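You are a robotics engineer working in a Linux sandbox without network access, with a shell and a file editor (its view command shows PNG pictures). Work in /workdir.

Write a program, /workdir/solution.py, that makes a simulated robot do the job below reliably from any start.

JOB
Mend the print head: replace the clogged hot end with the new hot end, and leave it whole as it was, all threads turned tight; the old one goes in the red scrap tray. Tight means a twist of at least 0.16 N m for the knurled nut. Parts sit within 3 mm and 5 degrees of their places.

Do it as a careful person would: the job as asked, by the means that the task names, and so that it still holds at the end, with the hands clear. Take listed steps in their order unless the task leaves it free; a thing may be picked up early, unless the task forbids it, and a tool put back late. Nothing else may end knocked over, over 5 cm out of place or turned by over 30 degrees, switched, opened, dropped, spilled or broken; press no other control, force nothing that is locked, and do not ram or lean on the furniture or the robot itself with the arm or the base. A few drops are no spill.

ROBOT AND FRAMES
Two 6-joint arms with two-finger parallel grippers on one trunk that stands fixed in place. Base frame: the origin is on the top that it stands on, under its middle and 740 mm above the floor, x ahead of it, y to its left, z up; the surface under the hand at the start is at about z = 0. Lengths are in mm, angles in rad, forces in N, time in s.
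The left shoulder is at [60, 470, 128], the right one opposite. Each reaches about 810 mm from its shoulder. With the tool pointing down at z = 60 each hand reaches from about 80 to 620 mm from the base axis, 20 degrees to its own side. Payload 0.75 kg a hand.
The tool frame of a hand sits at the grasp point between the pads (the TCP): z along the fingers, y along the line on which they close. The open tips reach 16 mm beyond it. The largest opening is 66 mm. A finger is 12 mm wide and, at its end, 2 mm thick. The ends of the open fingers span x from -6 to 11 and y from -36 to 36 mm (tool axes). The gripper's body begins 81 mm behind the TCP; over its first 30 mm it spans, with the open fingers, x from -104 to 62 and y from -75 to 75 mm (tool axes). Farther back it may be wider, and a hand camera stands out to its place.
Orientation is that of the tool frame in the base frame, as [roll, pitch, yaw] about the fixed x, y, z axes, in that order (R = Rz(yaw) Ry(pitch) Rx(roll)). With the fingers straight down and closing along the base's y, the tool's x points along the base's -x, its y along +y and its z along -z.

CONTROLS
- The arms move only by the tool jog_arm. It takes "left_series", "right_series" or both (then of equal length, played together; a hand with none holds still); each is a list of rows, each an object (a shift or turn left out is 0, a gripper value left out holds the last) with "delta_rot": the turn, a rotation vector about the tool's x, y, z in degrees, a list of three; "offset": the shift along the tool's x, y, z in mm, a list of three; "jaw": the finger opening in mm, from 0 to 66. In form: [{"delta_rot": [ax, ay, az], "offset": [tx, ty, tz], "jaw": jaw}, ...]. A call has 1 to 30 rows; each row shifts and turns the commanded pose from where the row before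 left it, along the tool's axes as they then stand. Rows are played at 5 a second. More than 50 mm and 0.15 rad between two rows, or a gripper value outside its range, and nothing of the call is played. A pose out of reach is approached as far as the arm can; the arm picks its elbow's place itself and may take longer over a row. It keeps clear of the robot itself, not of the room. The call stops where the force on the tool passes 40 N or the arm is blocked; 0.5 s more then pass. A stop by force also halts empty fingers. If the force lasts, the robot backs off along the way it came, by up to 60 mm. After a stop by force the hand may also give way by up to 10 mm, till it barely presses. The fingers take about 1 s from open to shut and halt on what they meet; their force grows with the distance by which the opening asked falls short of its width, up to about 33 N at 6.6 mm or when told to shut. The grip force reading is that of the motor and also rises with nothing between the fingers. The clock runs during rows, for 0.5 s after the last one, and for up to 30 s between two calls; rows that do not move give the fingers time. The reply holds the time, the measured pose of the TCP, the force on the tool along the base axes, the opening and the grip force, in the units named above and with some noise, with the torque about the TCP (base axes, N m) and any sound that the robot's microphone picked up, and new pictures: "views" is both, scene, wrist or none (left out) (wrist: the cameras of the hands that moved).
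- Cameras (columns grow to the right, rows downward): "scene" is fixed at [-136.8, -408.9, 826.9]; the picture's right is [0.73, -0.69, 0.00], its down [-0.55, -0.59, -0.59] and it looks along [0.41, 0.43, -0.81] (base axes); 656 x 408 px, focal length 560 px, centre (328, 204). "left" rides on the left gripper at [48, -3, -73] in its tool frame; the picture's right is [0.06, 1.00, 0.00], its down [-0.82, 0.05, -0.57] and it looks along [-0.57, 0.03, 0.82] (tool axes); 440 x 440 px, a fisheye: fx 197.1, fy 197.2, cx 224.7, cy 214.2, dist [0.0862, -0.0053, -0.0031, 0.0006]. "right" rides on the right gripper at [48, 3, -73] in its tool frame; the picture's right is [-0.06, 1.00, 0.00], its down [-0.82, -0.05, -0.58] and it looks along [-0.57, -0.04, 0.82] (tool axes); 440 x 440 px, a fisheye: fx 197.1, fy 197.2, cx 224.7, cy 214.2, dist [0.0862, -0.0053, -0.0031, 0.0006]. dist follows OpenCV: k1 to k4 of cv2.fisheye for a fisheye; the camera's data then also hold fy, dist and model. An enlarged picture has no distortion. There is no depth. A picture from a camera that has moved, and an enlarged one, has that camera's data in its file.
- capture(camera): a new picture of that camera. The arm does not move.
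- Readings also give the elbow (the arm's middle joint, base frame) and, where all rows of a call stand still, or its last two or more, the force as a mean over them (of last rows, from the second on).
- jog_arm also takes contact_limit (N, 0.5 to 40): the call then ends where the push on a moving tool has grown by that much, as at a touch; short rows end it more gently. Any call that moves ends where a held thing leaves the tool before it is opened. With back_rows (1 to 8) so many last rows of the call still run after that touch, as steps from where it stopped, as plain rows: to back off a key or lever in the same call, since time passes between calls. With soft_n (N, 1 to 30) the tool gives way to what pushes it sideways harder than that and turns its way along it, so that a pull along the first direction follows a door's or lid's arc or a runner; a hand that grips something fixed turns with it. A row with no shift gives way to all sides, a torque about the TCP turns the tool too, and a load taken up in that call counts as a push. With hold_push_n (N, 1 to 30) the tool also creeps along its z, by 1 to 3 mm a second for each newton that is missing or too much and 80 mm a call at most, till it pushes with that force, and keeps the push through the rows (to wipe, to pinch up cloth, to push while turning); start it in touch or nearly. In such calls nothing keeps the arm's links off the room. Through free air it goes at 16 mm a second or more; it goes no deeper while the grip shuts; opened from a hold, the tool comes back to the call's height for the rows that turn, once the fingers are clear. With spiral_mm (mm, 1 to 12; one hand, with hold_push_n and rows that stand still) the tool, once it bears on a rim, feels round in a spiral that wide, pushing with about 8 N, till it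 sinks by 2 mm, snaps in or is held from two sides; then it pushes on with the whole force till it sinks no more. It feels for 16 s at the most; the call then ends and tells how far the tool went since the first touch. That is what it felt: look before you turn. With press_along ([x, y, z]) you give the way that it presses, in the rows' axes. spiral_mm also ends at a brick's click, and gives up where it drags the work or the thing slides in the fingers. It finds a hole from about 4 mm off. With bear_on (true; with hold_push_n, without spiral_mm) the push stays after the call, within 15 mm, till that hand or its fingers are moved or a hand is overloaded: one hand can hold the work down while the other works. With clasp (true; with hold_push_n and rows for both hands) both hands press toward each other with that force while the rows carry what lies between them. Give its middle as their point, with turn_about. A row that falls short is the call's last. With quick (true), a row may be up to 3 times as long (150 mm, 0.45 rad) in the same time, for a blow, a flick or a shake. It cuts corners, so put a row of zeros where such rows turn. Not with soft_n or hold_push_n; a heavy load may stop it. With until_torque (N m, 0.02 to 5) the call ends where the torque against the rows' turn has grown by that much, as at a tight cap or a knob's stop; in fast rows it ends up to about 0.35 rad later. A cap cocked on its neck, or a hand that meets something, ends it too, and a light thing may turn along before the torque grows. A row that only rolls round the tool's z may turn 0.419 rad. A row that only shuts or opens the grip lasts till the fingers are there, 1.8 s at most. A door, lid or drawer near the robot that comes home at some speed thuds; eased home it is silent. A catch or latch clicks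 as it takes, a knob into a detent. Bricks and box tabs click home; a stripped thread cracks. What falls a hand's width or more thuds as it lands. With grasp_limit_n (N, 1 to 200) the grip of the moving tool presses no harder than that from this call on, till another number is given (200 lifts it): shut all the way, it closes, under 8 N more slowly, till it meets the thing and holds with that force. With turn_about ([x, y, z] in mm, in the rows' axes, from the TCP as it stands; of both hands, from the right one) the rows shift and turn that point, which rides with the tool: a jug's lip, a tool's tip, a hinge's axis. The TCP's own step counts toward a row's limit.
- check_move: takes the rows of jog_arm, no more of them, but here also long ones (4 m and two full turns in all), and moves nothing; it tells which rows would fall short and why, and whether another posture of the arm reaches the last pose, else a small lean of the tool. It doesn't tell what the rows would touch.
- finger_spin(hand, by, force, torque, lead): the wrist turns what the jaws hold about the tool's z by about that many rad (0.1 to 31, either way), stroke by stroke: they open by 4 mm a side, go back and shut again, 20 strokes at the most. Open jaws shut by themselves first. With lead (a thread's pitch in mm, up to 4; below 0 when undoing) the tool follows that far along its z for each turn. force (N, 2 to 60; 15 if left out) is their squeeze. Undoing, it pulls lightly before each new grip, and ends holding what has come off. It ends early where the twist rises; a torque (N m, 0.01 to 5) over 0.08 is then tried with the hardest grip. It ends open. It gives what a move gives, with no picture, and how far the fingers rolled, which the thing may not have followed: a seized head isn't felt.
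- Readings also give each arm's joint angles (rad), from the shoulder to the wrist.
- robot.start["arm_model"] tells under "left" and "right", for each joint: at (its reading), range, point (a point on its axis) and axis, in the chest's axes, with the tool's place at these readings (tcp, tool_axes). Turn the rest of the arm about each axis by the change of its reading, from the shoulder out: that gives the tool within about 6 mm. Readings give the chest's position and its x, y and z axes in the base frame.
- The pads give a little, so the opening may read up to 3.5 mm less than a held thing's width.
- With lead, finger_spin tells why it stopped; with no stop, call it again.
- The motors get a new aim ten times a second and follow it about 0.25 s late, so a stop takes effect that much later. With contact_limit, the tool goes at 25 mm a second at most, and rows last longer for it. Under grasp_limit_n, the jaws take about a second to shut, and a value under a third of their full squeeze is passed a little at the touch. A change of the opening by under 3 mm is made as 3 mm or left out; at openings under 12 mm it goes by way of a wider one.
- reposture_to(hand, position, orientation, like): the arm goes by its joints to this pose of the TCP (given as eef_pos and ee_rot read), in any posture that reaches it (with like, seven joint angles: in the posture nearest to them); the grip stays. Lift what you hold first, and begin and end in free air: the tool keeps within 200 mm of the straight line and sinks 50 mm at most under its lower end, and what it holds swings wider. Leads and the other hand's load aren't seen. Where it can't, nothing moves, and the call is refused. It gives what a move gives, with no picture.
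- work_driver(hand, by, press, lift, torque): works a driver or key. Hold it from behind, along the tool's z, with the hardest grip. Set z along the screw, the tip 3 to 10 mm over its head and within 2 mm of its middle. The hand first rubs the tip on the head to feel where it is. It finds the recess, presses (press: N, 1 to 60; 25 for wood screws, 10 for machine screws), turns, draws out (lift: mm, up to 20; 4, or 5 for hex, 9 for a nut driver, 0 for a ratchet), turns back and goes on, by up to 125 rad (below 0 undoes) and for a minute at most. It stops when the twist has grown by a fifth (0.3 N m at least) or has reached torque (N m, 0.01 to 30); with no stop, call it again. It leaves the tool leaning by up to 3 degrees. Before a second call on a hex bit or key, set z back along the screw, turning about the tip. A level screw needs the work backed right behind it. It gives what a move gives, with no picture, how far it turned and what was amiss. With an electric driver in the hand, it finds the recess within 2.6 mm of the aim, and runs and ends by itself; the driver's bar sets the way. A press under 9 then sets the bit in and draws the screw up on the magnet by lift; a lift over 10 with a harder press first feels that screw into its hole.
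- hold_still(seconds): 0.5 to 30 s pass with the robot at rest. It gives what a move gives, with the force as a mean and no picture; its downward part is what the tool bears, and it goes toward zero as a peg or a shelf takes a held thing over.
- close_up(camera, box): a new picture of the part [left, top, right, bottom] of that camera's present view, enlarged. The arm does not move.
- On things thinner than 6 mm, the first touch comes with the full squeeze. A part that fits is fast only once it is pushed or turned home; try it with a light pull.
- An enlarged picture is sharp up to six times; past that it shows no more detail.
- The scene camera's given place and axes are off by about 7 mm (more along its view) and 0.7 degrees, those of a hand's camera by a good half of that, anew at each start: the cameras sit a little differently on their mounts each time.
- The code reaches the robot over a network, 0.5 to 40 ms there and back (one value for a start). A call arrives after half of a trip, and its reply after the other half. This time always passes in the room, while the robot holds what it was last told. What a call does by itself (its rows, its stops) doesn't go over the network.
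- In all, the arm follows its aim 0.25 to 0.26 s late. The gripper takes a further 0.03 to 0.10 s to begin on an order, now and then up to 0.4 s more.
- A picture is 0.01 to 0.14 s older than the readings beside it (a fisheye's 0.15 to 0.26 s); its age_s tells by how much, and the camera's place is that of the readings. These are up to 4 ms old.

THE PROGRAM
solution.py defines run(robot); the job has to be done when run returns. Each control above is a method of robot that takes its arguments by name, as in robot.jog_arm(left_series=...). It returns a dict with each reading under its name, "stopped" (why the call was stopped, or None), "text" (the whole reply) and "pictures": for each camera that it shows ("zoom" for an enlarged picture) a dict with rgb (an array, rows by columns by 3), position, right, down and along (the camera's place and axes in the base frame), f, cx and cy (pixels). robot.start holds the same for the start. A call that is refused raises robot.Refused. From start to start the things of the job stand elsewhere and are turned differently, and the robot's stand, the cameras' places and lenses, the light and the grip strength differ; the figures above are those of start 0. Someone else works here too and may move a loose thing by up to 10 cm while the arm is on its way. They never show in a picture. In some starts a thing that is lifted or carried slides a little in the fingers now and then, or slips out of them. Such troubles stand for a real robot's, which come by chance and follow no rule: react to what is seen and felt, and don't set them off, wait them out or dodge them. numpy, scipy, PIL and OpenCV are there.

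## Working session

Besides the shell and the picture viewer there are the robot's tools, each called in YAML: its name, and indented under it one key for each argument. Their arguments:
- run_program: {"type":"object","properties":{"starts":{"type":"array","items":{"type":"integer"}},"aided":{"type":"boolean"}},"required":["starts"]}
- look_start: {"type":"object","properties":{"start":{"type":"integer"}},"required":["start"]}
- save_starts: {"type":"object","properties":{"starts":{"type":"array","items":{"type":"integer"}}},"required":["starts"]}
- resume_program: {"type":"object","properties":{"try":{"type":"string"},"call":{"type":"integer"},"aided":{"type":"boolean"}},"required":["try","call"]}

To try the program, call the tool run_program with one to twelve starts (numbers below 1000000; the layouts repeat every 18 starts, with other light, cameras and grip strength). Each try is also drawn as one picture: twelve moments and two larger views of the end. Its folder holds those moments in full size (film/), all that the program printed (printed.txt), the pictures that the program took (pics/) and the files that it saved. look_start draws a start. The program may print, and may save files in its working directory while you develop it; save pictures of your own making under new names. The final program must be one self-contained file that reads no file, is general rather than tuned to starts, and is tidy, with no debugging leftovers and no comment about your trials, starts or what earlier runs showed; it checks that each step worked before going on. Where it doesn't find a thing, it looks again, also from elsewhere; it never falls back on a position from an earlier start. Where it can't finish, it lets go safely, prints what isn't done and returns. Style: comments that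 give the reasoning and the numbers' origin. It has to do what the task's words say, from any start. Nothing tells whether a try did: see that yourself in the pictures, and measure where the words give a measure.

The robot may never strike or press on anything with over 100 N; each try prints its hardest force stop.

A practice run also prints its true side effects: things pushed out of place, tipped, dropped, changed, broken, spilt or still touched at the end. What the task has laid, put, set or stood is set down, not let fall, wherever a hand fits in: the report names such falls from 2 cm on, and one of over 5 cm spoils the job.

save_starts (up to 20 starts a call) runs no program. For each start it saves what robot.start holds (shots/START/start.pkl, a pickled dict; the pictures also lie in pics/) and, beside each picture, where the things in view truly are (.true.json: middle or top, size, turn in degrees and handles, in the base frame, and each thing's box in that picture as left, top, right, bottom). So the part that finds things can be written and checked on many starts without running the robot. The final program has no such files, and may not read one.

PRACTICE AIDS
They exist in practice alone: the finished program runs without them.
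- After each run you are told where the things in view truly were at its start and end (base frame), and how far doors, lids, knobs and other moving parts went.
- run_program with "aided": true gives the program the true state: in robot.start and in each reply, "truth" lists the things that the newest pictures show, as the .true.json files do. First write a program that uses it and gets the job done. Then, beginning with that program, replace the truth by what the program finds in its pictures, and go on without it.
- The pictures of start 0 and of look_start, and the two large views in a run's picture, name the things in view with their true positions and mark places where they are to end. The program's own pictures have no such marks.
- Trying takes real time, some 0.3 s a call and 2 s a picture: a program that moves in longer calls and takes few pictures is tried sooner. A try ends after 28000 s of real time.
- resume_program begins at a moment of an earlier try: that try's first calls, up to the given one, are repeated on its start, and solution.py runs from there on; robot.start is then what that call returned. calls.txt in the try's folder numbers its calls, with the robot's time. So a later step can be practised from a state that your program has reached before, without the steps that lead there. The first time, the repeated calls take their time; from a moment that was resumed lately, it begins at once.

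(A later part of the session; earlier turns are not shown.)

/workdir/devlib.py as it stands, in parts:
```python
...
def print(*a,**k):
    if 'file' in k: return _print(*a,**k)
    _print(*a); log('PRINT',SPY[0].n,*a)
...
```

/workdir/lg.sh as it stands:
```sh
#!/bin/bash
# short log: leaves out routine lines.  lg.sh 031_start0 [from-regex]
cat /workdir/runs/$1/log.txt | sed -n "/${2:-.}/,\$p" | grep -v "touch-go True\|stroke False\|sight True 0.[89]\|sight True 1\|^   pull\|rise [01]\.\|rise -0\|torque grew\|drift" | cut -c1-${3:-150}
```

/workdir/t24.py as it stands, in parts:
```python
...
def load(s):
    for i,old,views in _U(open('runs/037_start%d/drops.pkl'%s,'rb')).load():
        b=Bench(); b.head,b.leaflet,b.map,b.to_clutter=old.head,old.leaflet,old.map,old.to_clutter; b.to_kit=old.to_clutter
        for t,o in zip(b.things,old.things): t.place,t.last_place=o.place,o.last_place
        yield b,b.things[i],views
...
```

```bash
cd /workdir && cat src/d_kin.py src/f_parts.py; cat devlib.py
```

```text
# ---------------------------------------------------------------------------
# The arm's kinematics. Joints are counted waist, shoulder, elbow, forearm
# roll, wrist pitch, tool roll, in radians; the left arm reads its three
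# turning joints with the opposite sign.
# ---------------------------------------------------------------------------

DOWN = turn("y", 180)
X, Y, Z = np.eye(3)


def hinge(axis, angle):
    i, j = (axis + 1) % 3, (axis + 2) % 3
    t = np.eye(4)
    t[i, i] = t[j, j] = np.cos(angle)
    t[j, i] = np.sin(angle)
    t[i, j] = -t[j, i]
    return t


class Chain:
    """Six joints with a wrist whose three axes meet, sized from the arm model."""

    AXES = (2, 1, 1, 0, 1, 0)
    READ = [0, 1, 3, 4, 5, 6]

    def __init__(self, start, side):
        model = start["arm_model"][side]
        points = np.array(model["point"]) + start["chest position"]
        self.sign = np.array([-1, 1, 1, -1, 1, -1]) if side == "left" else np.ones(6)
        self.limits = np.array(model["range"])[self.READ]
        self.shoulder = points[1]
        upper = points[3] - points[1]
        self.upper, self.fore = np.linalg.norm(upper), np.linalg.norm(points[5] - points[3])
        self.hand = np.linalg.norm(np.array(model["tcp"]) - model["point"][5])
        self.lean = np.arccos(upper[2] / self.upper) * np.sign(upper[:2] @ (points[5] - points[1])[:2]) - model["at"][1]
        self.links = [shift(*self.shoulder), np.eye(4),
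                      shift(self.upper * np.sin(self.lean), 0, self.upper * np.cos(self.lean)) @ turn("y", -90),
                      np.eye(4), shift(self.fore), np.eye(4), shift(self.hand) @ turn("y", 90)]

    def frames(self, q):
        """The frame behind each joint, and last the tool's."""
        t, out = np.eye(4), []
        for link, axis, angle in zip(self.links, self.AXES, q):
            t = t @ link @ hinge(axis, angle)
            out.append(t)
        return out + [t @ self.links[6]]

    def tool(self, q):
        return self.frames(q)[6]

    def jacobian(self, q):
        frames = self.frames(q)
        axes = np.array([f[:3, a] for f, a in zip(frames, self.AXES)])
        levers = frames[6][:3, 3] - np.array([f[:3, 3] for f in frames[:6]])
        return np.hstack([np.cross(axes, levers), axes]).T

    def postures(self, tool, margin=0.0):
        """The joint angles, elbow up, that give this tool pose: none, one or two."""
        wrist = apply(tool, (0, 0, -self.hand)) - self.shoulder
        span = np.linalg.norm(wrist)
        if not 100 < span < self.upper + self.fore - 1 - 100 * margin:
            return []
        at_shoulder = np.arccos((self.upper ** 2 + span ** 2 - self.fore ** 2) / (2 * self.upper * span))
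        at_wrist = np.arccos((self.fore ** 2 + span ** 2 - self.upper ** 2) / (2 * self.fore * span))
        slope = np.arccos(wrist[2] / span)
        shoulder = slope - at_shoulder - self.lean
        arm = [np.arctan2(wrist[1], wrist[0]), shoulder, slope + at_wrist - shoulder]
        r = (inv(self.frames(arm + [0, 0, 0])[5]) @ tool @ turn("y", -90))[:3, :3]
        found = [np.array(arm + [np.arctan2(s * r[1, 0], -s * r[2, 0]), s * np.arccos(np.clip(r[0, 0], -1, 1)),
                                 np.arctan2(s * r[0, 1], s * r[0, 2])]) for s in (1, -1)]
        return [q for q in found if np.all((q > self.limits[:, 0] + margin) & (q < self.limits[:, 1] - margin))]

    def nearest(self, tool, near, margin=0.0):
        return min(self.postures(tool, margin), key=lambda q: np.abs(q - near).sum(), default=None)


# ---------------------------------------------------------------------------
# The loose parts: how they can lie, and how they can be gripped.
# ---------------------------------------------------------------------------

# The middle of the pads, in the tool frame.
PAD = np.array([3.0, 0.0, 9.0])


def slant(tool):
    """How many degrees a tool points away from straight down."""
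    return angle_between(tool[:3, 2], -Z)


class Grasp:
    """A tool pose in a thing's frame, the thing's width there, the opening for
    the way in, and how much room (mm) it is worth to use a better one."""

    def __init__(self, tool, width, opening, cost=0.0):
        self.tool, self.width, self.opening, self.cost = tool, width, opening, cost

    def cost_at(self, place):
        """A slanting hand has less reach and needs more room: 40 degrees cost 4 mm."""
        return self.cost + slant(place @ self.tool) ** 2 / 400


def pinches(frames, width, cost=0.0, back=0.0, pitches=range(0, 360, 10)):
    """Grasps that close along the y of some frames, with the pads' middle back mm
    short of them: turned about that line, with the camera on either side, and
    opened by 8 mm a side or, where there is less room, by 4.5."""
    return [Grasp(frame @ turn("y", pitch) @ turn("z", flip) @ shift(*-PAD) @ shift(z=-back), width, opening, cost + extra)
            for frame in frames for pitch in pitches for flip in (0, 180)
            for opening, extra in {round(width + 9): 2, min(66, round(width + 16)): 0}.items()]


class Thing:
    """A loose part. Its place is None while it is held or lost; grip is its pose in
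    the tool frame while it is held (first_grip: as it was picked up), and width
    the opening that holds it."""

    # The turns in which it lies still, each with the count of quarter turns
    # that it is from the right way up.
    RESTS = [(0, np.eye(4))]
    # Whether it is round about its z; how far (mm) a guess of its height may be
    # off, and how far (degrees) one of its tilt, where it leans on something.
    ROUND, RISE, LEAN = False, 2.5, 5

    def __init__(self, name, solids, marks, shows=1.0):
        """marks: the materials by which it is found, with their least areas (mm2);
        shows: the share of its outline that stands out from its own shadow."""
        self.name, self.solids, self.marks, self.shows = name, solids, marks, shows
        self.points = sprinkle(solids, 8)
        self.middle = (self.points.min(0) + self.points.max(0)) / 2
        self.radius = np.linalg.norm(self.points - self.middle, axis=1).max()
        self.place = self.last_place = self.grip = self.first_grip = None
        self.width = 0.0

    def lying(self, spot, azimuth, rest):
        """Its pose in a rest, with its middle over a spot."""
        turned = turn("z", azimuth) @ rest
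        return spot @ shift(*-apply(turned, self.middle)[:2], -apply(turned, self.points)[:, 2].min()) @ turned

    def ground(self, place):
        """The height of the table or the tray's floor, as the thing's own place tells it."""
        lowest = apply(place, self.points)[:, 2].min()
        return lowest if lowest < 8 else 0.0

    def rest_at(self, place):
        return max(self.RESTS, key=lambda pair: pair[1][2, :3] @ place[2, :3])

    def flat(self, place):
        """A pose turned about its middle into the nearest rest."""
        up, middle = place[:3, :3] @ self.rest_at(place)[1][2, :3], shift(*self.middle)
        swing = unit(np.cross(up, Z) + 1e-9) * np.radians(angle_between(up, Z))
        return moved(place @ middle, np.r_[0, 0, 0, swing]) @ inv(middle)

    def doubt(self, place, tilt):
        """How far a guess may be off, in the part's own axes."""
        upright = np.abs(place[2, :3])
        turns = tilt + (6 - tilt) * upright
        return spread(4 + (self.RISE - 4) * upright, np.r_[turns[:2], 0.1] if self.ROUND else turns)

    def squared(self, grip):
        """A round thing's frame is turned so that the tool points along its x,
        which is down when it lies on its side."""
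        return grip @ turn("z", heading(grip[2, :3])) if self.ROUND else grip

    def grip_for(self, grasp):
        """The grip that a grasp would give; for None, the present one."""
        return self.squared(inv(grasp.tool)) if grasp else self.grip

    def sits_well(self):
        """A part that has turned by over 5 degrees in the fingers is not seen well
        enough for a close fit, and would turn on at the first touch."""
        return angle_between(self.grip[:3, 2], self.first_grip[:3, 2]) < 5

    def grasps(self):
        """All grasps at which the shut fingers meet the thing where they are meant to."""
        jaws = functools.lru_cache(None)(lambda width: fingers(width + 2) + PALM)
        return [g for g in self.pinches() if distance(self.points, [(jaws(g.width), g.tool)]).min() > -0.5]

    @functools.lru_cache(None)
    def laying(self, quarters):
        """The grasps from which it can be laid so many quarter turns from the right way up."""
        found = []
        for place in (self.lying(np.eye(4), 0, rest) for count, rest in self.RESTS if count == quarters):
            for g in self.grasps:
                tool = place @ inv(self.grip_for(g))
                if slant(tool) < 55 and over_table(tool, round(g.width + 14)) > 3.5:
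                    found.append(Grasp(g.tool, g.width, g.opening, g.cost + slant(tool) ** 2 / 400))
        return found


class Nut(Thing):
    RESTS = [(0, np.eye(4)), (1, turn("y", 90)), (2, turn("y", 180))]
    # It is too small for its distance and tilt to be seen well, and seldom leans.
    ROUND, RISE, LEAN = True, 1.0, 0.5
    # The height over its seat from which it is free of its guide.
    FREE = THREAD + 2
    # It is held on the roll axis, with the finger tips just over the lower edge
    # of its knurl: they then pass over the tube coupler on the extruder.
    TO_SEAT = [Grasp(shift(z=21.5) @ turn("z", way) @ DOWN, 24, 38) for way in range(0, 360, 30)]
    started = False

    def sits_well(self):
        """Over 3.5 mm from the roll axis, a stroke would drag it off its stud."""
        return super().sits_well() and np.hypot(*self.grip[:2, 3]) < 3.5

    def pinches(self):
        # The second kind keeps the tips off the table when it lies upside down.
        return [grasp for height, back, cost in ((10, 3, 0), (7.5, 6, 1))
                for grasp in pinches([shift(z=height) @ turn("z", way) for way in range(0, 360, 30)], 24, cost, back,
                                     range(0, 181, 10))]


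class Extruder(Thing):
    RESTS = [(0, np.eye(4)), (1, turn("x", 90)), (1, turn("x", -90)), (2, turn("x", 180)), (2, turn("y", 90)), (2, turn("y", -90))]
    FREE = STUD_TOP - DECK
    # It is too long for the jaws; across motor and wheel it is balanced. The
    # second grasp leaves the last joint near its end at the print head.
    TO_SEAT = [Grasp(shift(7, 0, 34) @ turn("z", way) @ DOWN @ shift(-3.5), 55.5, 66, cost) for way, cost in ((90, 0), (-90, 1))]
    FROM_SEAT = TO_SEAT[0]

    def pinches(self):
        """Across motor and wheel, across an end, or between top and bottom beside the coupler."""
        return (pinches([shift(7, 0, 20) @ turn("z", 90)], 55.5, 0, 4)
                + pinches([shift(0, y, 18) @ turn("z", 90) for y in (27, -27)], 38, 4)
                + pinches([shift(0, y, 16.5) @ turn("x", 90) for y in (21, -21)], 33, 2))


def neck_grasp(way, opening, cost=0.0):
    """From the side, 16 degrees toward the nozzle and with the camera on that
    side: the hand is then nearly upright over a lying hot end, and its camera
    clears the table when the hot end stands in the carriage."""
    return Grasp(shift(z=12.3) @ turn("z", way) @ turn("y", 106) @ shift(*-PAD), 15.5, opening, cost)


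class HotEnd(Thing):
    # It lies on the rims of its flange and its last fin.
    RESTS = [(0, turn("y", 84.2))]
    ROUND, FREE = True, 59.0
    TO_SEAT = [neck_grasp(way, opening, abs(way) / 15 + (34 - opening) / 4) for way in (0, 15, -15) for opening in (34, 25)]
    FROM_SEAT = neck_grasp(90, 30)

    def pinches(self):
        """Round the middle of the fins, their lower end, the sock or the neck."""
        return [grasp for along, width, cost, back in ((-14, 21.5, 0, 0), (-23, 21.5, 1, 0), (-43, 14.5, 4, 1.5), (12.3, 15.5, 3, 0))
                for grasp in pinches([shift(z=along) @ turn("z", way) for way in range(-39, 40, 13)], width, cost, back,
                                     range(50, 131, 8))]

import pickle,io,time
np.set_printoptions(precision=2,suppress=True,linewidth=200)
def log(*a):
    with open('log.txt','a') as f: print(*a,file=f)
def deg6(v): return np.r_[v[:3],np.degrees(v[3:])]
def extra(r): return [l[:300] for l in r['text'].split('\n') if not l.startswith(('left','right','chest','time'))]
TRUTHS=[]
class Spy:
    def __init__(s,r): s.r=r; s.n=0; s.start=r.start; s.Refused=r.Refused; s.truth={}; s.t=0; s.eat(r.start)
    def eat(s,x):
        s.t=x.get('time',s.t)
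        if x.get('truth'): s.last=x['truth']
        for t in x.get('truth') or []:
            o=s.truth.get(t['name']); s.truth[t['name']]=t
            if o and t['name'] in ('new hot end','red scrap tray','print head leaflet') and o['centre'][2]<20+200*('leaf' in t['name']) and t['centre'][2]<20+200*('leaf' in t['name']) and np.abs(np.subtract(o['centre'],t['centre'])).max()>3: log('   MOVED',s.n,t['name'],o['centre'],o['yaw'],t['centre'],t['yaw'])
        if x.get('truth'): TRUTHS.append((s.n,x['truth']))
    def __getattr__(s,k):
        def f(**a):
            x=getattr(s.r,k)(**a); s.n+=1; s.eat(x)
            if x.get('stopped'): log('   STOP',s.n,x['stopped'][:300],x.get('right_force'),x.get('right_wrist_torque'))
            e=[l for l in extra(x) if l.startswith(('sound','heard','microphone'))]
            if e: log('   SOUND',s.n,e)
            return x
        return f
_print=print
def print(*a,**k):
    if 'file' in k: return _print(*a,**k)
    _print(*a); log('PRINT',SPY[0].n,*a)
SPY=[None]; VERB=[0]
class _P(pickle.Pickler):
    def persistent_id(s,o):
        if isinstance(o,Spy): return 'robot'
        if isinstance(o,type) and globals().get(o.__name__) is o and o.__module__==Arm.__module__: return o.__name__
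class _U(pickle.Unpickler):
    def persistent_load(s,n): return SPY[0] if n=='robot' else globals()[n]
def save(o,name):
    with open(name,'wb') as f: _P(f).dump(o)
def restore(path): return _U(open(path,'rb')).load()
def checkpoint(job,name):
    save((job,SPY[0].n),'ck_%s.pkl'%name); log('== %s call %d t %.0f'%(name,SPY[0].n,SPY[0].t))
FITS=[]
_fit=fit
def fit(view,solids,guess,doubt,others=(),search=0,reaches=(12,8,5,3,3),start=None):
    f=_fit(view,solids,guess,doubt,others,search,reaches,start)
    if not hasattr(view,'lite'): view.lite={k:v for k,v in view.__dict__.items() if k not in ('smooth','tones')}
    if start is None: FITS.append((SPY[0].n if SPY[0] else 0,view.lite,solids,guess,doubt,others,search,f.place.copy(),f.share,f.count))
    return f
def dump():
    save(TRUTHS,'truths.pkl'); save(FITS,'fits.pkl')
def trace(cls,name,fn):
    o=getattr(cls,name)
    def f(s,*a,**k):
        pre=fn(s,a,k,None,True); r=o(s,*a,**k); m=fn(s,a,k,(pre,r),False)
        if m: log('  %d'%SPY[0].n,m)
        return r
    setattr(cls,name,f)
def _sight(s,a,k,x,pre):
    if pre: return a[0].tool
    return 'sight %s %.2f n%d %s'%(x[1],FITS[-1][-2],FITS[-1][-1],deg6(gap(x[0],a[0].tool)).round(1))
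trace(Bench,'sight_head',_sight)
def _meas(s,a,k,x,pre):
    if not pre: return 'measure %s %.2f n%d %s'%(a[1].name,x[1].share,x[1].count,deg6(gap(a[2],x[1].place)).round(1))
trace(Bench,'measure',_meas)
def _grip(s,a,k,x,pre):
    if pre: return a[0].held.grip
    return 'grip %s n%d %s'%(' '.join('%.2f'%f[-2] for f in FITS[-5:]),FITS[-1][-1],deg6(gap(x[0],a[0].held.grip)).round(1))
trace(Hands,'check_grip',_grip)
def _go(s,a,k,x,pre):
    if not pre and np.linalg.norm(gap(a[0],s.tool)[:3])>7 and k.get('speed')!=25: return 'BIG miss %s F %s q %s way %s sag %s %s'%(deg6(gap(a[0],s.tool)).round(1),s.force,s.q,s.way,(s.sag*1e3).round(),extra(s.reply))
    if not pre and ('contact_limit' in k or VERB[0]): return 'touch-go %s miss %s F %s'%(x[1],deg6(gap(a[0],s.tool)).round(1),s.force)
trace(Arm,'go',_go)
def _settle(s,a,k,x,pre):
    if pre: return SPY[0].n
    if not x[1] or VERB[0]: return 'settle %s %d %s'%(x[1],SPY[0].n-x[0],(apply(s.tool,a[1])-apply(a[0],a[1])).round(1))
trace(Arm,'settle',_settle)
def _take(s,a,k,x,pre):
    if not pre: return 'take %s %s w%.1f cost %.1f at %s'%(a[0].side,a[1].name,a[0].opening,a[2].cost,a[1].last_place[:3,3].round())
trace(Hands,'take',_take)
def _rel(s,a,k,x,pre):
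    if pre: return a[0].held
    return 'release %s at %s'%(x[0].name,x[0].place[:3,3].round(1))
trace(Hands,'release',_rel)
JOB=[None]
def begin(path=None):
    if path is None: JOB[0]=Job(SPY[0])
    else: JOB[0],SPY[0].n=restore('/workdir/runs/'+path+'.pkl')
    return JOB[0]
def run(robot):
    SPY[0]=robot=Spy(robot)
    try: run2(robot)
    except Exception as e:
        import traceback; log(traceback.format_exc()[-900:]); print('CRASH',repr(e)); checkpoint(JOB[0],'crash')
    finally: dump()
# drop injection: DROP['thing']=rows after which the jaws open once
DROP={}
_play=Arm.play
def _dropping(s,aims,jaw=None,rest=0,**k):
    aims=list(aims); t=s.held
    if t is not None and t in DROP and 'until_torque' not in k:
        if DROP[t]<len(aims):
            n=DROP.pop(t)
            if n: _play(s,aims[:n],jaw)
            log('   INJECT',SPY[0].n,t.name,(s.tool@t.grip)[:3,3].round())
            _play(s,aims[n:n+2],min(66,t.width+7),2); _play(s,[s.aim],0,2); return False
        DROP[t]-=len(aims)
    return _play(s,aims,jaw,rest,**k)
Arm.play=_dropping
```

```bash
cd /workdir && cat src/g_bench.py
```

```text
# ---------------------------------------------------------------------------
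# The bench: what stands where, and how it is found.
# ---------------------------------------------------------------------------


def levelled(place):
    """The same place and heading, flat on the table."""
    return shift(*place[:2, 3]) @ turn("z", heading(place[:3, 0]))


def corners(solids, place):
    return apply(place, np.vstack([s.corners for s in solids]))


def head_guesses(view, camera):
    """Places for the print head: two orange patches as far apart as its nuts.
    Each pair comes twice, since the rail may be on either side."""
    scale = (1 - 121 / camera[2, 3]) ** 2
    nuts = [view.on_level(camera, pixel, 121) for pixel, area in view.patches(camera, "orange") if 250 < area * scale < 1400]
    return [shift(*(a + b)[:2] / 2) @ turn("z", heading(a - b) - 90) for a in nuts for b in nuts
            if abs(np.linalg.norm(a - b) - 56) < 9 and np.linalg.norm(a[:2]) < 550]


def bare_table(view, camera):
    """The pixels that show bare table: wide, smooth areas of about the colour
    of the widest. Shadows have soft edges and so belong to it; paper is a third
    brighter and is cut off by its own edge."""
    soft = cv2.GaussianBlur(view.tones, (0, 0), 1.0)
    edges = np.sqrt(sum(np.sum(np.gradient(soft * [3, 1, 1], axis=k) ** 2, 2) for k in (0, 1)))
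    pixels = np.stack(np.meshgrid(*map(np.arange, view.size)), -1)
    near = view.holds(pixels, 3) & (np.linalg.norm(view.on_level(camera, pixels, 0) - (220, 0, 0), axis=2) < 520)
    grey = near & (np.linalg.norm(soft[..., 1:], axis=2) < 0.4) & (view.smooth.min(2) > 40)
    if not grey.any():
        return grey
    smooth = grey & (edges < max(0.03, 3.5 * np.percentile(edges[grey], 30)))
    labels, count = ndimage.label(ndimage.binary_opening(smooth, np.ones((3, 3))))
    if not count:
        return smooth
    numbers = np.arange(1, count + 1)
    sizes = ndimage.sum(smooth, labels, numbers)
    tones = np.stack([ndimage.median(soft[..., k], labels, numbers) for k in range(3)], 1)
    off = tones - tones[np.argmax(sizes)]
    alike = (off[:, 0] > -0.2) & (off[:, 0] < 0.08) & (np.linalg.norm(off[:, 1:], axis=1) < 0.09)
    return ndimage.binary_dilation(np.r_[False, alike & (sizes > 400)][labels], iterations=2)


class Bench:
    """The print head, the loose parts, the leaflet and a map of the table."""

    CELL, CORNER = 4.0, np.array([-40.0, -480.0])
    UNSEEN, FREE, TAKEN = 0, 1, 2
    # What else lies on the table (the parts of another kit) is about this high.
    CLUTTER = 35.0

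    def __init__(self):
        self.head, self.leaflet, self.kept = None, [], []
        self.nuts = [Nut("knurled nut", NUT, {"orange": 120}) for _ in range(2)]
        self.extruder = Extruder("extruder", EXTRUDER, {"teal": 150, "black": 700})
        self.old = HotEnd("clogged hot end", CLOGGED, {"black": 350}, shows=0.75)
        self.new = HotEnd("new hot end", HOT_END, {"blue": 60})
        self.tray = Thing("scrap tray", TRAY, {"red": 3000})
        self.things = self.nuts + [self.extruder, self.tray, self.old, self.new]
        self.map = np.zeros((150, 225), int)
        self.cells = np.stack(np.meshgrid(*map(np.arange, self.map.shape), [0], indexing="ij"), -1)[:, :, 0] * self.CELL
        self.cells[..., :2] += self.CORNER
        # How far each cell is from clutter: now, and as it was at the outset.
        self.to_clutter = self.to_kit = np.full(self.map.shape, 99.0)

    def seat(self, thing):
        """Where a part sits in the whole print head."""
        if thing in self.nuts:
            return self.head @ shift(0, STUD * (2 * self.nuts.index(thing) - 1), DECK + 33)
        return self.head @ shift(z=DECK)

    def height(self, thing, place):
        """How high over its seat a part is at a place; None unless it is in its
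        guide, within 2 mm and 3 degrees. Only the extruder has a front."""
        if place is not None and thing is not self.tray:
            off = inv(self.seat(thing)) @ place
            if (np.hypot(*off[:2, 3]) < 2 and -3 < off[2, 3] < thing.FREE + 3 and angle_between(off[:3, 2], Z) < 3
                    and (thing.ROUND or abs(heading(off[:3, 0])) < 3)):
                return off[2, 3]

    def guided(self, thing):
        return self.height(thing, thing.place) is not None

    def seated(self, thing):
        return self.guided(thing) and self.height(thing, thing.place) < 2

    def bodies(self, without=()):
        """Solids and place of all that stands still."""
        fixed = [(TRUNK, np.eye(4))] + self.leaflet
        if self.head is not None and "head" not in without:
            fixed += [(FRAME, self.head), (STAND, self.head)]
        return fixed + [(t.solids, t.place) for t in self.things if t.place is not None and t not in without]

    def seen_by(self, arm, without=()):
        """The same in an arm's camera, with the hand and what it holds."""
        bodies = [(solids, inv(arm.camera) @ place) for solids, place in self.bodies(without)] + [arm.in_the_way()]
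        if arm.held and arm.held not in without:
            bodies.append((arm.held.solids, inv(arm.eye) @ arm.held.grip))
        return bodies

    def on_map(self, values, points):
        index = np.round((points[..., :2] - self.CORNER) / self.CELL).astype(int)
        return values[tuple(np.moveaxis(np.clip(index, 0, np.array(self.map.shape) - 1), -1, 0))]

    def chart(self, arm, view):
        """Enters in the map what a picture shows of the table."""
        points = apply(inv(arm.camera), self.cells)
        pixels = view.pixels(points)
        bare = view.read(bare_table(view, arm.camera).astype(np.float32), pixels) > 0.5
        stuff, _ = first_hit(self.seen_by(arm), unit(points.reshape(-1, 3)))
        # Known things and the hand hide the table, give or take three cells.
        hidden = ndimage.binary_dilation((stuff != "table").reshape(self.map.shape), iterations=3)
        # Rays over 50 degrees from upright would draw small things out too far.
        steep = np.linalg.norm(self.cells[..., :2] - arm.camera[:2, 3], axis=2) < 1.2 * arm.camera[2, 3]
        shown = view.holds(pixels, 8) & steep
        if arm.held:
            # The strip between shut fingers is cut off from the table, and can't be told to be of it.
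            shown &= pixels[..., 1] < view.pixels(inv(arm.eye)[:3, 3])[1]
        self.map[shown & ~hidden & ~bare] = self.TAKEN
        self.map[shown & bare & (stuff == "table").reshape(self.map.shape)] = self.FREE
        self.tidy()

    def tidy(self):
        """Strikes from the map all specks, and the patches that lie wholly within
        28 mm of known things: those are their own shadows and fringes."""
        patches, _ = ndimage.label(ndimage.binary_opening(self.map == self.TAKEN, np.ones((2, 2))))
        apart = distance(self.cells[patches > 0] + 10 * Z, self.bodies()) > 28
        taken = np.isin(patches, patches[patches > 0][apart])
        self.map[(self.map == self.TAKEN) & ~taken] = self.UNSEEN
        self.to_clutter = np.minimum(ndimage.distance_transform_edt(~taken) * self.CELL, 99.0)

    def put(self, thing, place):
        """Notes a thing's place; clutter that the map had there was the thing."""
        thing.place = thing.last_place = place
        level = self.cells[self.map == self.TAKEN] + apply(place, thing.middle)[2] * Z
        self.map[self.map == self.TAKEN] = np.where(distance(level, [(thing.solids, place)]) < 12, self.UNSEEN, self.TAKEN)
        self.tidy()

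    def find_leaflet(self):
        """The leaflet, an A3 sheet, stands behind the head and leans away from it.
        Its foot is the longest line with free table before it and none behind."""
        depths, along = np.arange(50, 420, 2.0), np.arange(-600, 600, self.CELL)
        lines = np.stack(np.meshgrid(depths, along, [0], indexing="ij"), -1)[:, :, 0]
        most = 25
        for degrees in range(-36, 37):
            frame = self.head @ turn("z", degrees)
            state = self.on_map(self.map, apply(frame, lines))
            free, taken = state == self.FREE, state == self.TAKEN
            # 4 and 8 mm before a line, and 4 and 24 mm behind it.
            foot = np.sum(free[:-16] & free[2:-14] & taken[6:-10] & taken[16:], 1)
            row = np.argmax(ndimage.gaussian_filter1d(foot.astype(float), 1)) + 4
            if foot[row - 4] > most:
                most, covered = foot[row - 4], (1.0 * taken - free)[row + 4:row + 14].mean(0)
                # The map has every edge two pixels, here 6 mm, too far out.
                place = frame @ shift(depths[row] + 6)
        if most > 25:
            # Where an end of it is hidden, all places that fit as well are kept clear.
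            score = np.convolve(covered, np.ones(int(SHEET / self.CELL)), "same")
            middles = along[score > score.max() - 2]
            ends = middles.min() - SHEET / 2, middles.max() + SHEET / 2
            self.leaflet = [([Solid("label", *[[(x, y, z) for x, z in LEAFLET] for y in ends], traced=False)], place)]
            self.map[distance(self.cells, self.leaflet) < 10] = self.UNSEEN
            self.tidy()

    def off_trunk(self, points):
        return distance(points, [(TRUNK, np.eye(4))]).min()

    def room(self, points, without=()):
        """The least distance of some points from all that is on the table; the
        tray's floor counts as table."""
        clutter = np.maximum(self.on_map(self.to_clutter, points), points[:, 2] - self.CLUTTER)
        bodies = [(solids[1:] if solids is self.tray.solids else solids, place) for solids, place in self.bodies(without)]
        return min(distance(points, bodies).min(), clutter.min())

    def free_spots(self, thing):
        """Places on the table, seen to be bare, for a thing: the roomiest first
        and, of like ones, those near the print head. The strip along the table's
        edge is left out; the lane beside the head, where a hand comes in level,
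        and the ground round the new hot end come last."""
        cells, radius = self.cells[::3, ::3].reshape(-1, 3), 0.8 * thing.radius
        seen = ndimage.distance_transform_edt(self.map == self.FREE)[::3, ::3].ravel() * self.CELL
        room = np.minimum(seen + 10, distance(cells + 5 * Z, self.bodies([thing]) + self.kept)) - radius
        x, y, _ = apply(inv(self.head), cells).T
        score = np.minimum(room, 35) - 0.05 * np.hypot(x, y) - 25 * (x > -75 - radius)
        if self.new.place is not None and thing is not self.new:
            score += np.minimum(distance(cells + 14 * Z, [(HOT_END, self.new.place)]) - radius, 55)
        good = (room > 14) & (cells[:, 0] > 45 + radius) & (np.hypot(x, y) < 340) & (cells[:, 0] < 430)
        return [shift(*cell) for cell in cells[good][np.argsort(-score[good])]]

    # -- looking

    def sight_head(self, arm, view=None):
        """Teaches an arm where it is from a picture of the print head."""
        seen, _, doubt = arm.expect(self.head)
        parts = [self.extruder] if self.seated(self.extruder) else []
        solids = FRAME + (placed(EXTRUDER, inv(self.head) @ self.extruder.place) if parts else [])
        view = view or arm.close_up(corners(solids, seen))
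        reach = 2.5 * np.linalg.norm(doubt[:3]) * view.focal[0] / np.linalg.norm(seen[:3, 3])
        found = fit(view, solids, seen, 2 * doubt + spread(1, 0.3), self.seen_by(arm, parts + ["head"]),
                    search=min(3 * round(reach / 3), 60) if reach > 9 else 0)
        if found.share < 0.55 or found.count < 40:
            return False
        arm.learn(self.head, found)
        return True

    def seen_in_guide(self, arm, thing):
        """Whether an enlarged picture shows a part in its guide; if so, that is
        noted. One camera tells its height to about 2.5 mm."""
        seat = self.seat(thing)
        heights = [inv(arm.camera) @ seat @ shift(z=height) for height in np.arange(0, min(thing.FREE, 40) + 1, 5)]
        view = arm.close_up(corners(thing.solids, heights[0]), margin=30)
        others = self.seen_by(arm, [thing])
        found = max((fit(view, thing.solids, seen, spread((0.5, 0.5, 3), 0.3), others, reaches=(8, 5, 3, 3)) for seen in heights),
                    key=lambda f: f.merit)
        off = (inv(seat) @ arm.camera @ found.place)[:3, 3]
        if found.share < 0.6 or np.hypot(*off[:2]) > 2 or off[2] < -3:
            return False
        thing.place = thing.last_place = seat @ shift(z=off[2] * (off[2] > 2.5))
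        return True

    def propped(self, thing, place, level):
        """How a thing would lean where, lying flat on a level, it would cut into
        others: that side is raised, by up to 32 degrees, until it is about free."""
        bodies, points = self.bodies([thing]), apply(place, thing.points)
        inside, middle = distance(points, bodies) < -2, apply(place, thing.middle)
        if not inside.any():
            return None
        axis = unit(np.cross(points[inside].mean(0) - middle, Z) + 1e-9)
        poses = [thing.lying(shift(*middle[:2], level), 0, twist(np.r_[0, 0, 0, axis * np.radians(degrees)]) @ pose(place[:3, :3]))
                 for degrees in range(4, 33, 4)]
        cuts = np.array([np.sum(distance(apply(p, thing.points), bodies) < -1) for p in poses])
        return poses[np.argmax(cuts <= cuts.min() + 0.1 * inside.sum())]

    def measure(self, arm, thing, place):
        """Fits a thing that is near place in an enlarged picture, and in a second
        one if it was far off the first one's middle. It lies flat, unless a
        leaning pose fits clearly better."""
        others = self.seen_by(arm, [thing])
        for _ in range(2):
            view = arm.close_up(corners(thing.solids, inv(arm.camera) @ place), margin=14)
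            flat = thing.flat(place)
            guesses = [(1.0, flat, 0.5), (0.88, place, thing.LEAN), (0.88, self.propped(thing, flat, thing.ground(flat)), thing.LEAN)]
            fits = [(weight, refine(view, thing.solids, inv(arm.camera) @ guess, thing.doubt(guess, tilt), others))
                    for weight, guess, tilt in guesses if guess is not None]
            found = max(fits, key=lambda pair: pair[0] * pair[1].merit)[1]
            found.place, before = arm.camera @ found.place, place
            place = found.place
            if found.share < 0.4 or np.linalg.norm(gap(before, place)[:3]) < 8:
                break
        return found

    def supported(self, thing, place):
        """Whether a thing at a place would neither float nor sink in, give or take 8 mm."""
        points, bodies = apply(place, thing.points), self.bodies([thing])
        return (-8 < points[:, 2].min() and min(points[:, 2].min(), distance(points, bodies).min()) < 8
                and distance(apply(place, thing.middle), bodies) > 0)

    def confirm(self, arm, thing, place, share=0.55):
        """Whether a thing is seen at about a place; if so, that is noted."""
        found = self.measure(arm, thing, place)
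        if found.share < share * thing.shows or found.count < 30 or not self.supported(thing, found.place):
            return False
        self.put(thing, found.place)
        return True

    def leads(self, camera, view, thing, others):
        """Up to six patches of a thing's colours, the nearest to its last place
        first, as pixel and material. The other kit's parts are passed over."""
        near, found = (self.head if thing.last_place is None else thing.last_place)[:3, 3], []
        for stuff, least in thing.marks.items():
            for pixel, area in view.patches(camera, stuff, others):
                point = view.on_level(camera, pixel, 12)
                if (area > least and point[0] > -90 and np.linalg.norm(point) < 600 and self.on_map(self.to_kit, point) > 0
                        and distance(point, self.leaflet) > -5):
                    found.append((np.linalg.norm(point - near), pixel, stuff))
        return [lead[1:] for lead in sorted(found, key=lambda lead: lead[0])[:6]]

    def guesses(self, camera, view, thing, pixel, stuff):
        """For each rest, on each top that a pixel's ray may end on (the table, the
        tray's floor, the plate, the deck, the extruder): the poses, 15 degrees
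        apart, that put a thing's material there, flat or propped up."""
        mark, bodies = np.mean([s.middle for s in thing.solids if s.stuff == stuff], 0), self.bodies([thing])

        def at_pixel(place):
            return shift(*view.on_level(camera, pixel, apply(place, mark)[2]) - apply(place, mark)) @ place

        for level in (0, 4, 12, DECK, DECK + 33):
            point = view.on_level(camera, pixel, level + 12)
            if level and not (distance(point - 14 * Z, bodies) < 3 and distance(point - 6 * Z, bodies) > 0):
                continue
            for _, rest in thing.RESTS:
                azimuths = [0] if thing.ROUND and abs(rest[2, 2]) > 0.9 else range(0, 360, 15)
                flat = [at_pixel(thing.lying(shift(z=level), azimuth, rest)) for azimuth in azimuths]
                yield flat
                yield [at_pixel(p) for p in (self.propped(thing, place, level) for place in flat) if p is not None]

    def spot(self, arm, view, thing):
        """Searches a whole picture for a thing, however it lies, and notes its place
        if it is there. An enlarged picture decides among the likeliest poses."""
        camera, others, groups = arm.camera, self.seen_by(arm, [thing]), []

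        def fitted(picture, seen, search=0):
            return fit(picture, thing.solids, seen, thing.doubt(camera @ seen, thing.LEAN), others, search, (8, 5, 3, 3))

        for lead in self.leads(camera, view, thing, others):
            fits = [fitted(view, start.place) for places in self.guesses(camera, view, thing, *lead)
                    for start in best((slide(view, thing.solids, inv(camera) @ p, others, 0.4 * thing.radius) for p in places), 2)]
            groups.append(best((f for f in fits if f.share > 0.45 * thing.shows and self.supported(thing, camera @ f.place)), 6))
        for fits in sorted(filter(None, groups), key=lambda fits: -fits[0].worth)[:3]:
            zoom = arm.close_up(corners(thing.solids, fits[0].place), margin=14)
            found = best(fitted(zoom, f.place, 18) for f in fits)[0]
            if self.confirm(arm, thing, camera @ found.place, 0.65):
                return True
        return False
```

```bash
cd /workdir && ls runs | tail -15; ./lg.sh 043_start36 . 230 | grep -n "" | tail -60
```

```text
042_start115
042_start116
042_start117
043_start34
043_start36
043_start37
043_start38
043_start39
043_start40
043_start41
043_start42
043_start43
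043_start44
043_start45
043_start52
10:== s2 call 92 t 152
11:  112 settle False 4 [-1.5 -0.2  1.3]
12:   rise 7.0 F -2.1
13:  172 take right knurled nut w23.7 cost 0.0 at [178. -11. 120.]
14:   INJECT 174 knurled nut [150. -32. 128.]
15:   SOUND 175 ['heard: thud']
16:PRINT 176 trying again: the knurled nut slipped out of the fingers
17:  181 measure knurled nut 0.70 n39 [-0.1 -0.1 -0.2  0.1 -0.   0. ]
18:  185 measure knurled nut 0.68 n65 [ 0.1  0.  -0.6 -0.   0.   0. ]
19:  188 measure knurled nut 0.66 n135 [-0.  -0.4 -0.1 -0.1  0.3  0. ]
20:  190 measure knurled nut 0.68 n193 [-0.3  0.2  0.6 -0.2  0.   0. ]
21:  194 BIG miss [-7.4  2.2  2.8  0.7  0.   0.7] F [-4.   1.8  7. ] q [ 1.5   0.43  1.66 -0.36  1.06  1.71] way [-1.  1.  1. -1. -1.  1.] sag [ 4. 15.  9.  7.  0.  6.] []
22:  200 settle False 6 [-6.9  1.5  0.1]
23:  201 take right knurled nut w23.7 cost 2.0 at [151. -30.  27.]
24:  202 BIG miss [ -3.3  -1.9 -15.8  -1.3   0.7   0.1] F [ -1.    2.9 -19.1] q [ 1.5   0.42  1.64 -0.32  1.14  1.67] way [-1. -1. -1.  1.  1. -1.] sag [ 4. 19. 13. 12. -4.  6.] []
25:   STOP 203 stopped in row 4 (right hand): the held thing left the tool; the commanded pose is now the measured one [1.3, 0.4, 4.0] [-0.12, 0.02, 0.07]
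26:PRINT 203 trying again: the knurled nut slipped out of the fingers
27:  210 measure knurled nut 0.78 n71 [ 0.  -0.1 -0.4 -0.1 -0.2 -0. ]
28:  214 measure knurled nut 0.75 n123 [ 0.1  0.1 -0.5 -0.2 -0.1 -0. ]
29:  217 measure knurled nut 0.70 n143 [0.5 0.1 0.1 0.2 0.1 0. ]
30:  219 measure knurled nut 0.63 n178 [ 0.5  0.3  0.  -0.2  0.2  0. ]
31:  221 take right knurled nut w23.7 cost 2.0 at [149. -67.  26.]
32:  222 BIG miss [ -1.1  -3.5 -12.9  -1.4   0.6  -0.5] F [ -0.4   2.2 -18.3] q [ 1.45  0.22  1.95 -0.33  0.84  1.19] way [-1. -1. -1.  1.  1. -1.] sag [-0. 12. 15.  1. -6. 12.] []
33:  225 grip 0.23 0.21 0.51 0.39 0.33 n69 [-3.3  0.4  5.1 -0.5 21.3  0.1]
34:  228 grip 0.56 0.50 0.45 0.45 0.50 n100 [ 0.3  0.   0.1 -0.1  0.2  0. ]
35:  233 release knurled nut at [ 80.6 -82.7  14.1]
36:  234 measure knurled nut 0.68 n141 [-0.4 -2.6  0.5 -0.5  0.6  0. ]
37:  238 measure knurled nut 0.75 n165 [-1.6 -1.5  0.7  0.3 -0.2 -0. ]
38:  240 measure knurled nut 0.71 n204 [ 0.1  0.3 -0.1  0.1  0.2 -0. ]
39:  242 take right knurled nut w23.7 cost 7.3 at [ 79. -86.  15.]
40:  247 grip 0.57 0.64 0.72 0.70 0.71 n171 [-0.4  0.   0.4 -0.1 -1.7 -0.2]
41:  252 release knurled nut at [ 119.8 -309.    11.6]
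42:  253 measure knurled nut 0.69 n175 [-0.9 -0.6  0.5  0.1 -0.8 -2.4]
43:  255 sight False 0.81 n5 [ 0.4  0.1  0.4 -0.   0.   0. ]
44:  256 measure knurled nut 0.81 n126 [ 0.7 -0.1  0.4 -0.1 -0.1  2.3]
45:  258 measure knurled nut 0.67 n139 [ 0.8 -0.2  0.2 -0.2 -0.4 -0.4]
46:  262 settle False 4 [0.8 0.1 4.4]
47:  263 BIG miss [10.7 -2.1 24.8  3.3  1.   1.2] F [ 3.1 -0.5  2.5] q [ 0.33 -0.1   2.59  0.67  1.2   0.45] way [ 1.  1.  1.  1. -1. -1.] sag [-15.  -3.  -3. -13.   4.   0.] []
48:  269 settle False 6 [ 9.4 -2.4 24.4]
49:PRINT 271 trying again: row 1 steps farther than a row can; nothing moved
50:PRINT 272 while backing off: row 1 steps farther than a row can; nothing moved
51:PRINT 272 trying again: the knurled nut is not to be seen
52:PRINT 273 while backing off: row 1 steps farther than a row can; nothing moved
53:PRINT 273 trying again: the knurled nut is not to be seen
54:PRINT 274 while backing off: row 1 steps farther than a row can; nothing moved
55:PRINT 274 trying again: the knurled nut is not to be seen
56:PRINT 275 while backing off: row 1 steps farther than a row can; nothing moved
57:PRINT 275 not done: take off the second nut; take off the extruder; put the clogged hot end in the tray; fit the new hot end; put the extruder back; screw on the first nut; screw on the second nut; check the print head
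58:PRINT 275 trying again: row 1 steps farther than a row can; nothing moved
59:PRINT 276 while backing off: row 1 steps farther than a row can; nothing moved
60:PRINT 276 trying again: row 1 steps farther than a row can; nothing moved
61:PRINT 277 while backing off: row 1 steps farther than a row can; nothing moved
62:PRINT 277 trying again: row 1 steps farther than a row can; nothing moved
63:PRINT 278 while backing off: row 1 steps farther than a row can; nothing moved
64:PRINT 278 trying again: row 1 steps farther than a row can; nothing moved
65:PRINT 279 while backing off: row 1 steps farther than a row can; nothing moved
66:PRINT 279 trying again: row 1 steps farther than a row can; nothing moved
67:PRINT 280 while backing off: row 1 steps farther than a row can; nothing moved
68:PRINT 280 trying again: row 1 steps farther than a row can; nothing moved
69:PRINT 281 while backing off: row 1 steps farther than a row can; nothing moved
```

```bash
cd /workdir && ./lg.sh 043_start39 . 230 | grep -n "" | tail -45
```

```text
1:PLAN [1, 3, 4, 6]
2:  4 sight True 0.79 n101 [ 0.3  0.4  0.6 -0.1  0.1  0. ]
3:  7 measure scrap tray 0.83 n167 [-0.1  0.1  0.2  0.4 -0.4  0.1]
4:  10 measure new hot end 0.55 n51 [  9.9 -13.1  -6.3   5.3  -5.6  20.2]
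5:  13 measure new hot end 0.49 n30 [  6.3  -1.6 -99.   14.8  11.6 -31.1]
6:  20 measure new hot end 0.80 n118 [ 0.5  0.2 -0.8  2.2 -1.5  0.9]
7:== s1 call 20 t 38
8:   rise 5.4 F -3.5
9:  93 take right knurled nut w23.5 cost 0.0 at [243. -72. 120.]
10:   INJECT 95 knurled nut [228. -66. 145.]
11:   SOUND 96 ['heard: thud']
12:PRINT 97 trying again: the knurled nut slipped out of the fingers
13:  110 measure knurled nut 0.46 n21 [-0.4 -0.3  0.2  0.  -0.   1.7]
14:  112 measure knurled nut 0.72 n15 [ 0.1 -0.2  0.1 -0.1  0.   0. ]
15:  116 measure knurled nut 0.44 n18 [ 0.2  0.1  0.  -0.   0.   0. ]
16:  118 measure knurled nut 0.86 n10 [ 1.6 -0.5  0.   0.   0.  -0. ]
17:  122 measure knurled nut 0.70 n48 [ 0.   0.2  0.2  0.  -0.   0.2]
18:  125 sight False 0.00 n0 [ 0.2  0.  -0.2 -0.  -0.1 -0. ]
19:  126 measure knurled nut 0.56 n88 [ 0.5 -2.2 -0.1 -0.2  0.5 -2.7]
20:  128 measure knurled nut 0.61 n143 [ 0.6  0.8  0.7  0.1 -0.1  1.9]
21:  132 BIG miss [-3.1  9.5 14.8 -0.3  0.3 -0.1] F [-1.6  1.5  3.5] q [ 1.63 -0.12  2.52 -0.13  1.25 -1.74] way [-1.  1.  1. -1. -1.  1.] sag [11.  6.  4. 10.  2.  7.] []
22:  138 settle False 6 [-3.1  8.4 14.6]
23:PRINT 140 trying again: row 1 steps farther than a row can; nothing moved
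24:PRINT 141 while backing off: row 1 steps farther than a row can; nothing moved
25:PRINT 141 trying again: the knurled nut is not to be seen
26:PRINT 142 while backing off: row 1 steps farther than a row can; nothing moved
27:PRINT 142 trying again: the knurled nut is not to be seen
28:PRINT 143 while backing off: row 1 steps farther than a row can; nothing moved
29:PRINT 143 trying again: the knurled nut is not to be seen
30:PRINT 144 while backing off: row 1 steps farther than a row can; nothing moved
31:PRINT 144 trying again: the knurled nut is not to be seen
32:PRINT 145 while backing off: row 1 steps farther than a row can; nothing moved
33:PRINT 145 not done: take off the first nut; take off the second nut; take off the extruder; put the clogged hot end in the tray; fit the new hot end; put the extruder back; screw on the first nut; screw on the second nut; check th
34:PRINT 145 trying again: row 1 steps farther than a row can; nothing moved
35:PRINT 146 while backing off: row 1 steps farther than a row can; nothing moved
36:PRINT 146 trying again: row 1 steps farther than a row can; nothing moved
37:PRINT 147 while backing off: row 1 steps farther than a row can; nothing moved
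38:PRINT 147 trying again: row 1 steps farther than a row can; nothing moved
39:PRINT 148 while backing off: row 1 steps farther than a row can; nothing moved
40:PRINT 148 trying again: row 1 steps farther than a row can; nothing moved
41:PRINT 149 while backing off: row 1 steps farther than a row can; nothing moved
42:PRINT 149 trying again: row 1 steps farther than a row can; nothing moved
43:PRINT 150 while backing off: row 1 steps farther than a row can; nothing moved
44:PRINT 150 trying again: row 1 steps farther than a row can; nothing moved
45:PRINT 151 while backing off: row 1 steps farther than a row can; nothing moved
```

```bash
cd /workdir && ls runs/043_start36 | head -30; sed -n 258,275p runs/043_start36/calls.txt | cut -c1-400; grep -n "TRUNK" -A6 src/b_models.py; python3 - <<'E'
import pickle
s=pickle.load(open('shots/0/start.pkl','rb'))
m=s['arm_model']['right']
for k in m: print(k,m[k])
E
```

```text
calls.txt
ck_s1.pkl
ck_s2.pkl
film
film.png
fits.pkl
log.txt
pics
printed.txt
solution.py
truths.pkl
258 609.8 s close_up
259 613.8 s jog_arm
260 614.8 s jog_arm
261 615.7 s jog_arm
262 616.6 s jog_arm
263 617.7 s jog_arm
264 618.5 s jog_arm
265 619.2 s jog_arm
266 619.9 s jog_arm
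267 620.7 s jog_arm
268 621.4 s jog_arm
269 622.2 s jog_arm
270 623.7 s jog_arm
271 625.4 s jog_arm
272 626.8 s jog_arm
273 631.2 s jog_arm
274 635.3 s jog_arm
275 639.4 s jog_arm
51:TRUNK = [rod("grey", 48, (0, 55)), rod("black", 31, (55, 84)), block("black", (-21, 21), (-21, 21), (84, 110)),
52-         rod("black", (17, 65), (0, 550), shift(z=95) @ turn("y", -17))]
53-
54-
55-def placed(solids, place):
56-    return [Solid(s.stuff, *np.split(apply(place, s.corners), 2), s.traced) for s in solids]
57-
at [0.66706, -0.03281, 0.0, 1.46084, 0.00157, 1.73311, 0.66218]
range [[-3.05433, 3.05433], [-1.81514, 1.22173], [0.0, 0.0], [0.03491, 3.10669], [-3.05433, 3.05433], [-1.8326, 2.19911], [-3.05433, 3.05433]]
point [[60.0, -470.0, -48.0], [60.0, -470.0, 0.0], [60.0, -470.0, 0.0], [99.0, -439.3, 301.8], [254.6, -316.8, 330.3], [332.3, -255.6, 344.5], [330.6, -256.7, 239.8]]
axis [[0.0, 0.0, 1.0], [-0.6186, 0.7857, 0.0], [0.0, 0.0, 0.0], [-0.6186, 0.7857, 0.0], [0.7777, 0.6123, 0.1423], [-0.6188, 0.7856, 0.0015], [-0.0163, -0.0109, -0.9998]]
slides [False, False, False, False, False, False, False]
tcp [329.2, -257.7, 144.8]
tool_axes [[-0.9999, -0.0042, 0.0156], [-0.0043, 0.9999, -0.0108], [-0.0155, -0.0109, -0.9998]]
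```

```bash
cd /workdir && ./lg.sh 043_start38 "== s3" 200 | grep -v "measure" | head -90
```

```text
== s3 call 209 t 371
  216 take right extruder w55.3 cost 0.0 at [242. -37.  76.]
   INJECT 218 extruder [223. -35. 136.]
   MOVED 219 new hot end [117.0, 96.0, 12.0] -8.0 [223.0, 317.0, 12.0] -170.0
   MOVED 220 new hot end [223.0, 317.0, 12.0] -170.0 [243.0, 317.0, 12.0] -4.0
PRINT 220 trying again: the extruder slipped out of the fingers
  275 BIG miss [-15.3   8.5  13.3  -0.8   0.5  -0.5] F [ 0.  -0.8  2.8] q [-2.15  0.3   2.08  1.03  1.1  -2.3 ] way [ 1.  1.  1.  1. -1. -1.] sag [-7.  8. 12. -6.  8. -2.] ['head pan, tilt: [-0.059, 1
  280 settle False 4 [-14.4   8.6  11.5]
PRINT 280 trying again: the extruder can't be gripped
PRINT 281 while backing off: row 1 steps farther than a row can; nothing moved
PRINT 281 trying again: the extruder can't be gripped
PRINT 282 while backing off: row 1 steps farther than a row can; nothing moved
PRINT 282 trying again: there is no room to grip the extruder
PRINT 282 trying again: the extruder is not to be seen
PRINT 282 trying again: the extruder is not to be seen
PRINT 282 not done: take off the extruder; put the clogged hot end in the tray; fit the new hot end; put the extruder back; screw on the first nut; screw on the second nut; check the print head
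PRINT 282 trying again: row 1 steps farther than a row can; nothing moved
PRINT 282 trying again: row 1 steps farther than a row can; nothing moved
PRINT 282 trying again: row 1 steps farther than a row can; nothing moved
PRINT 282 trying again: row 1 steps farther than a row can; nothing moved
PRINT 282 trying again: row 1 steps farther than a row can; nothing moved
PRINT 282 trying again: row 1 steps farther than a row can; nothing moved
```

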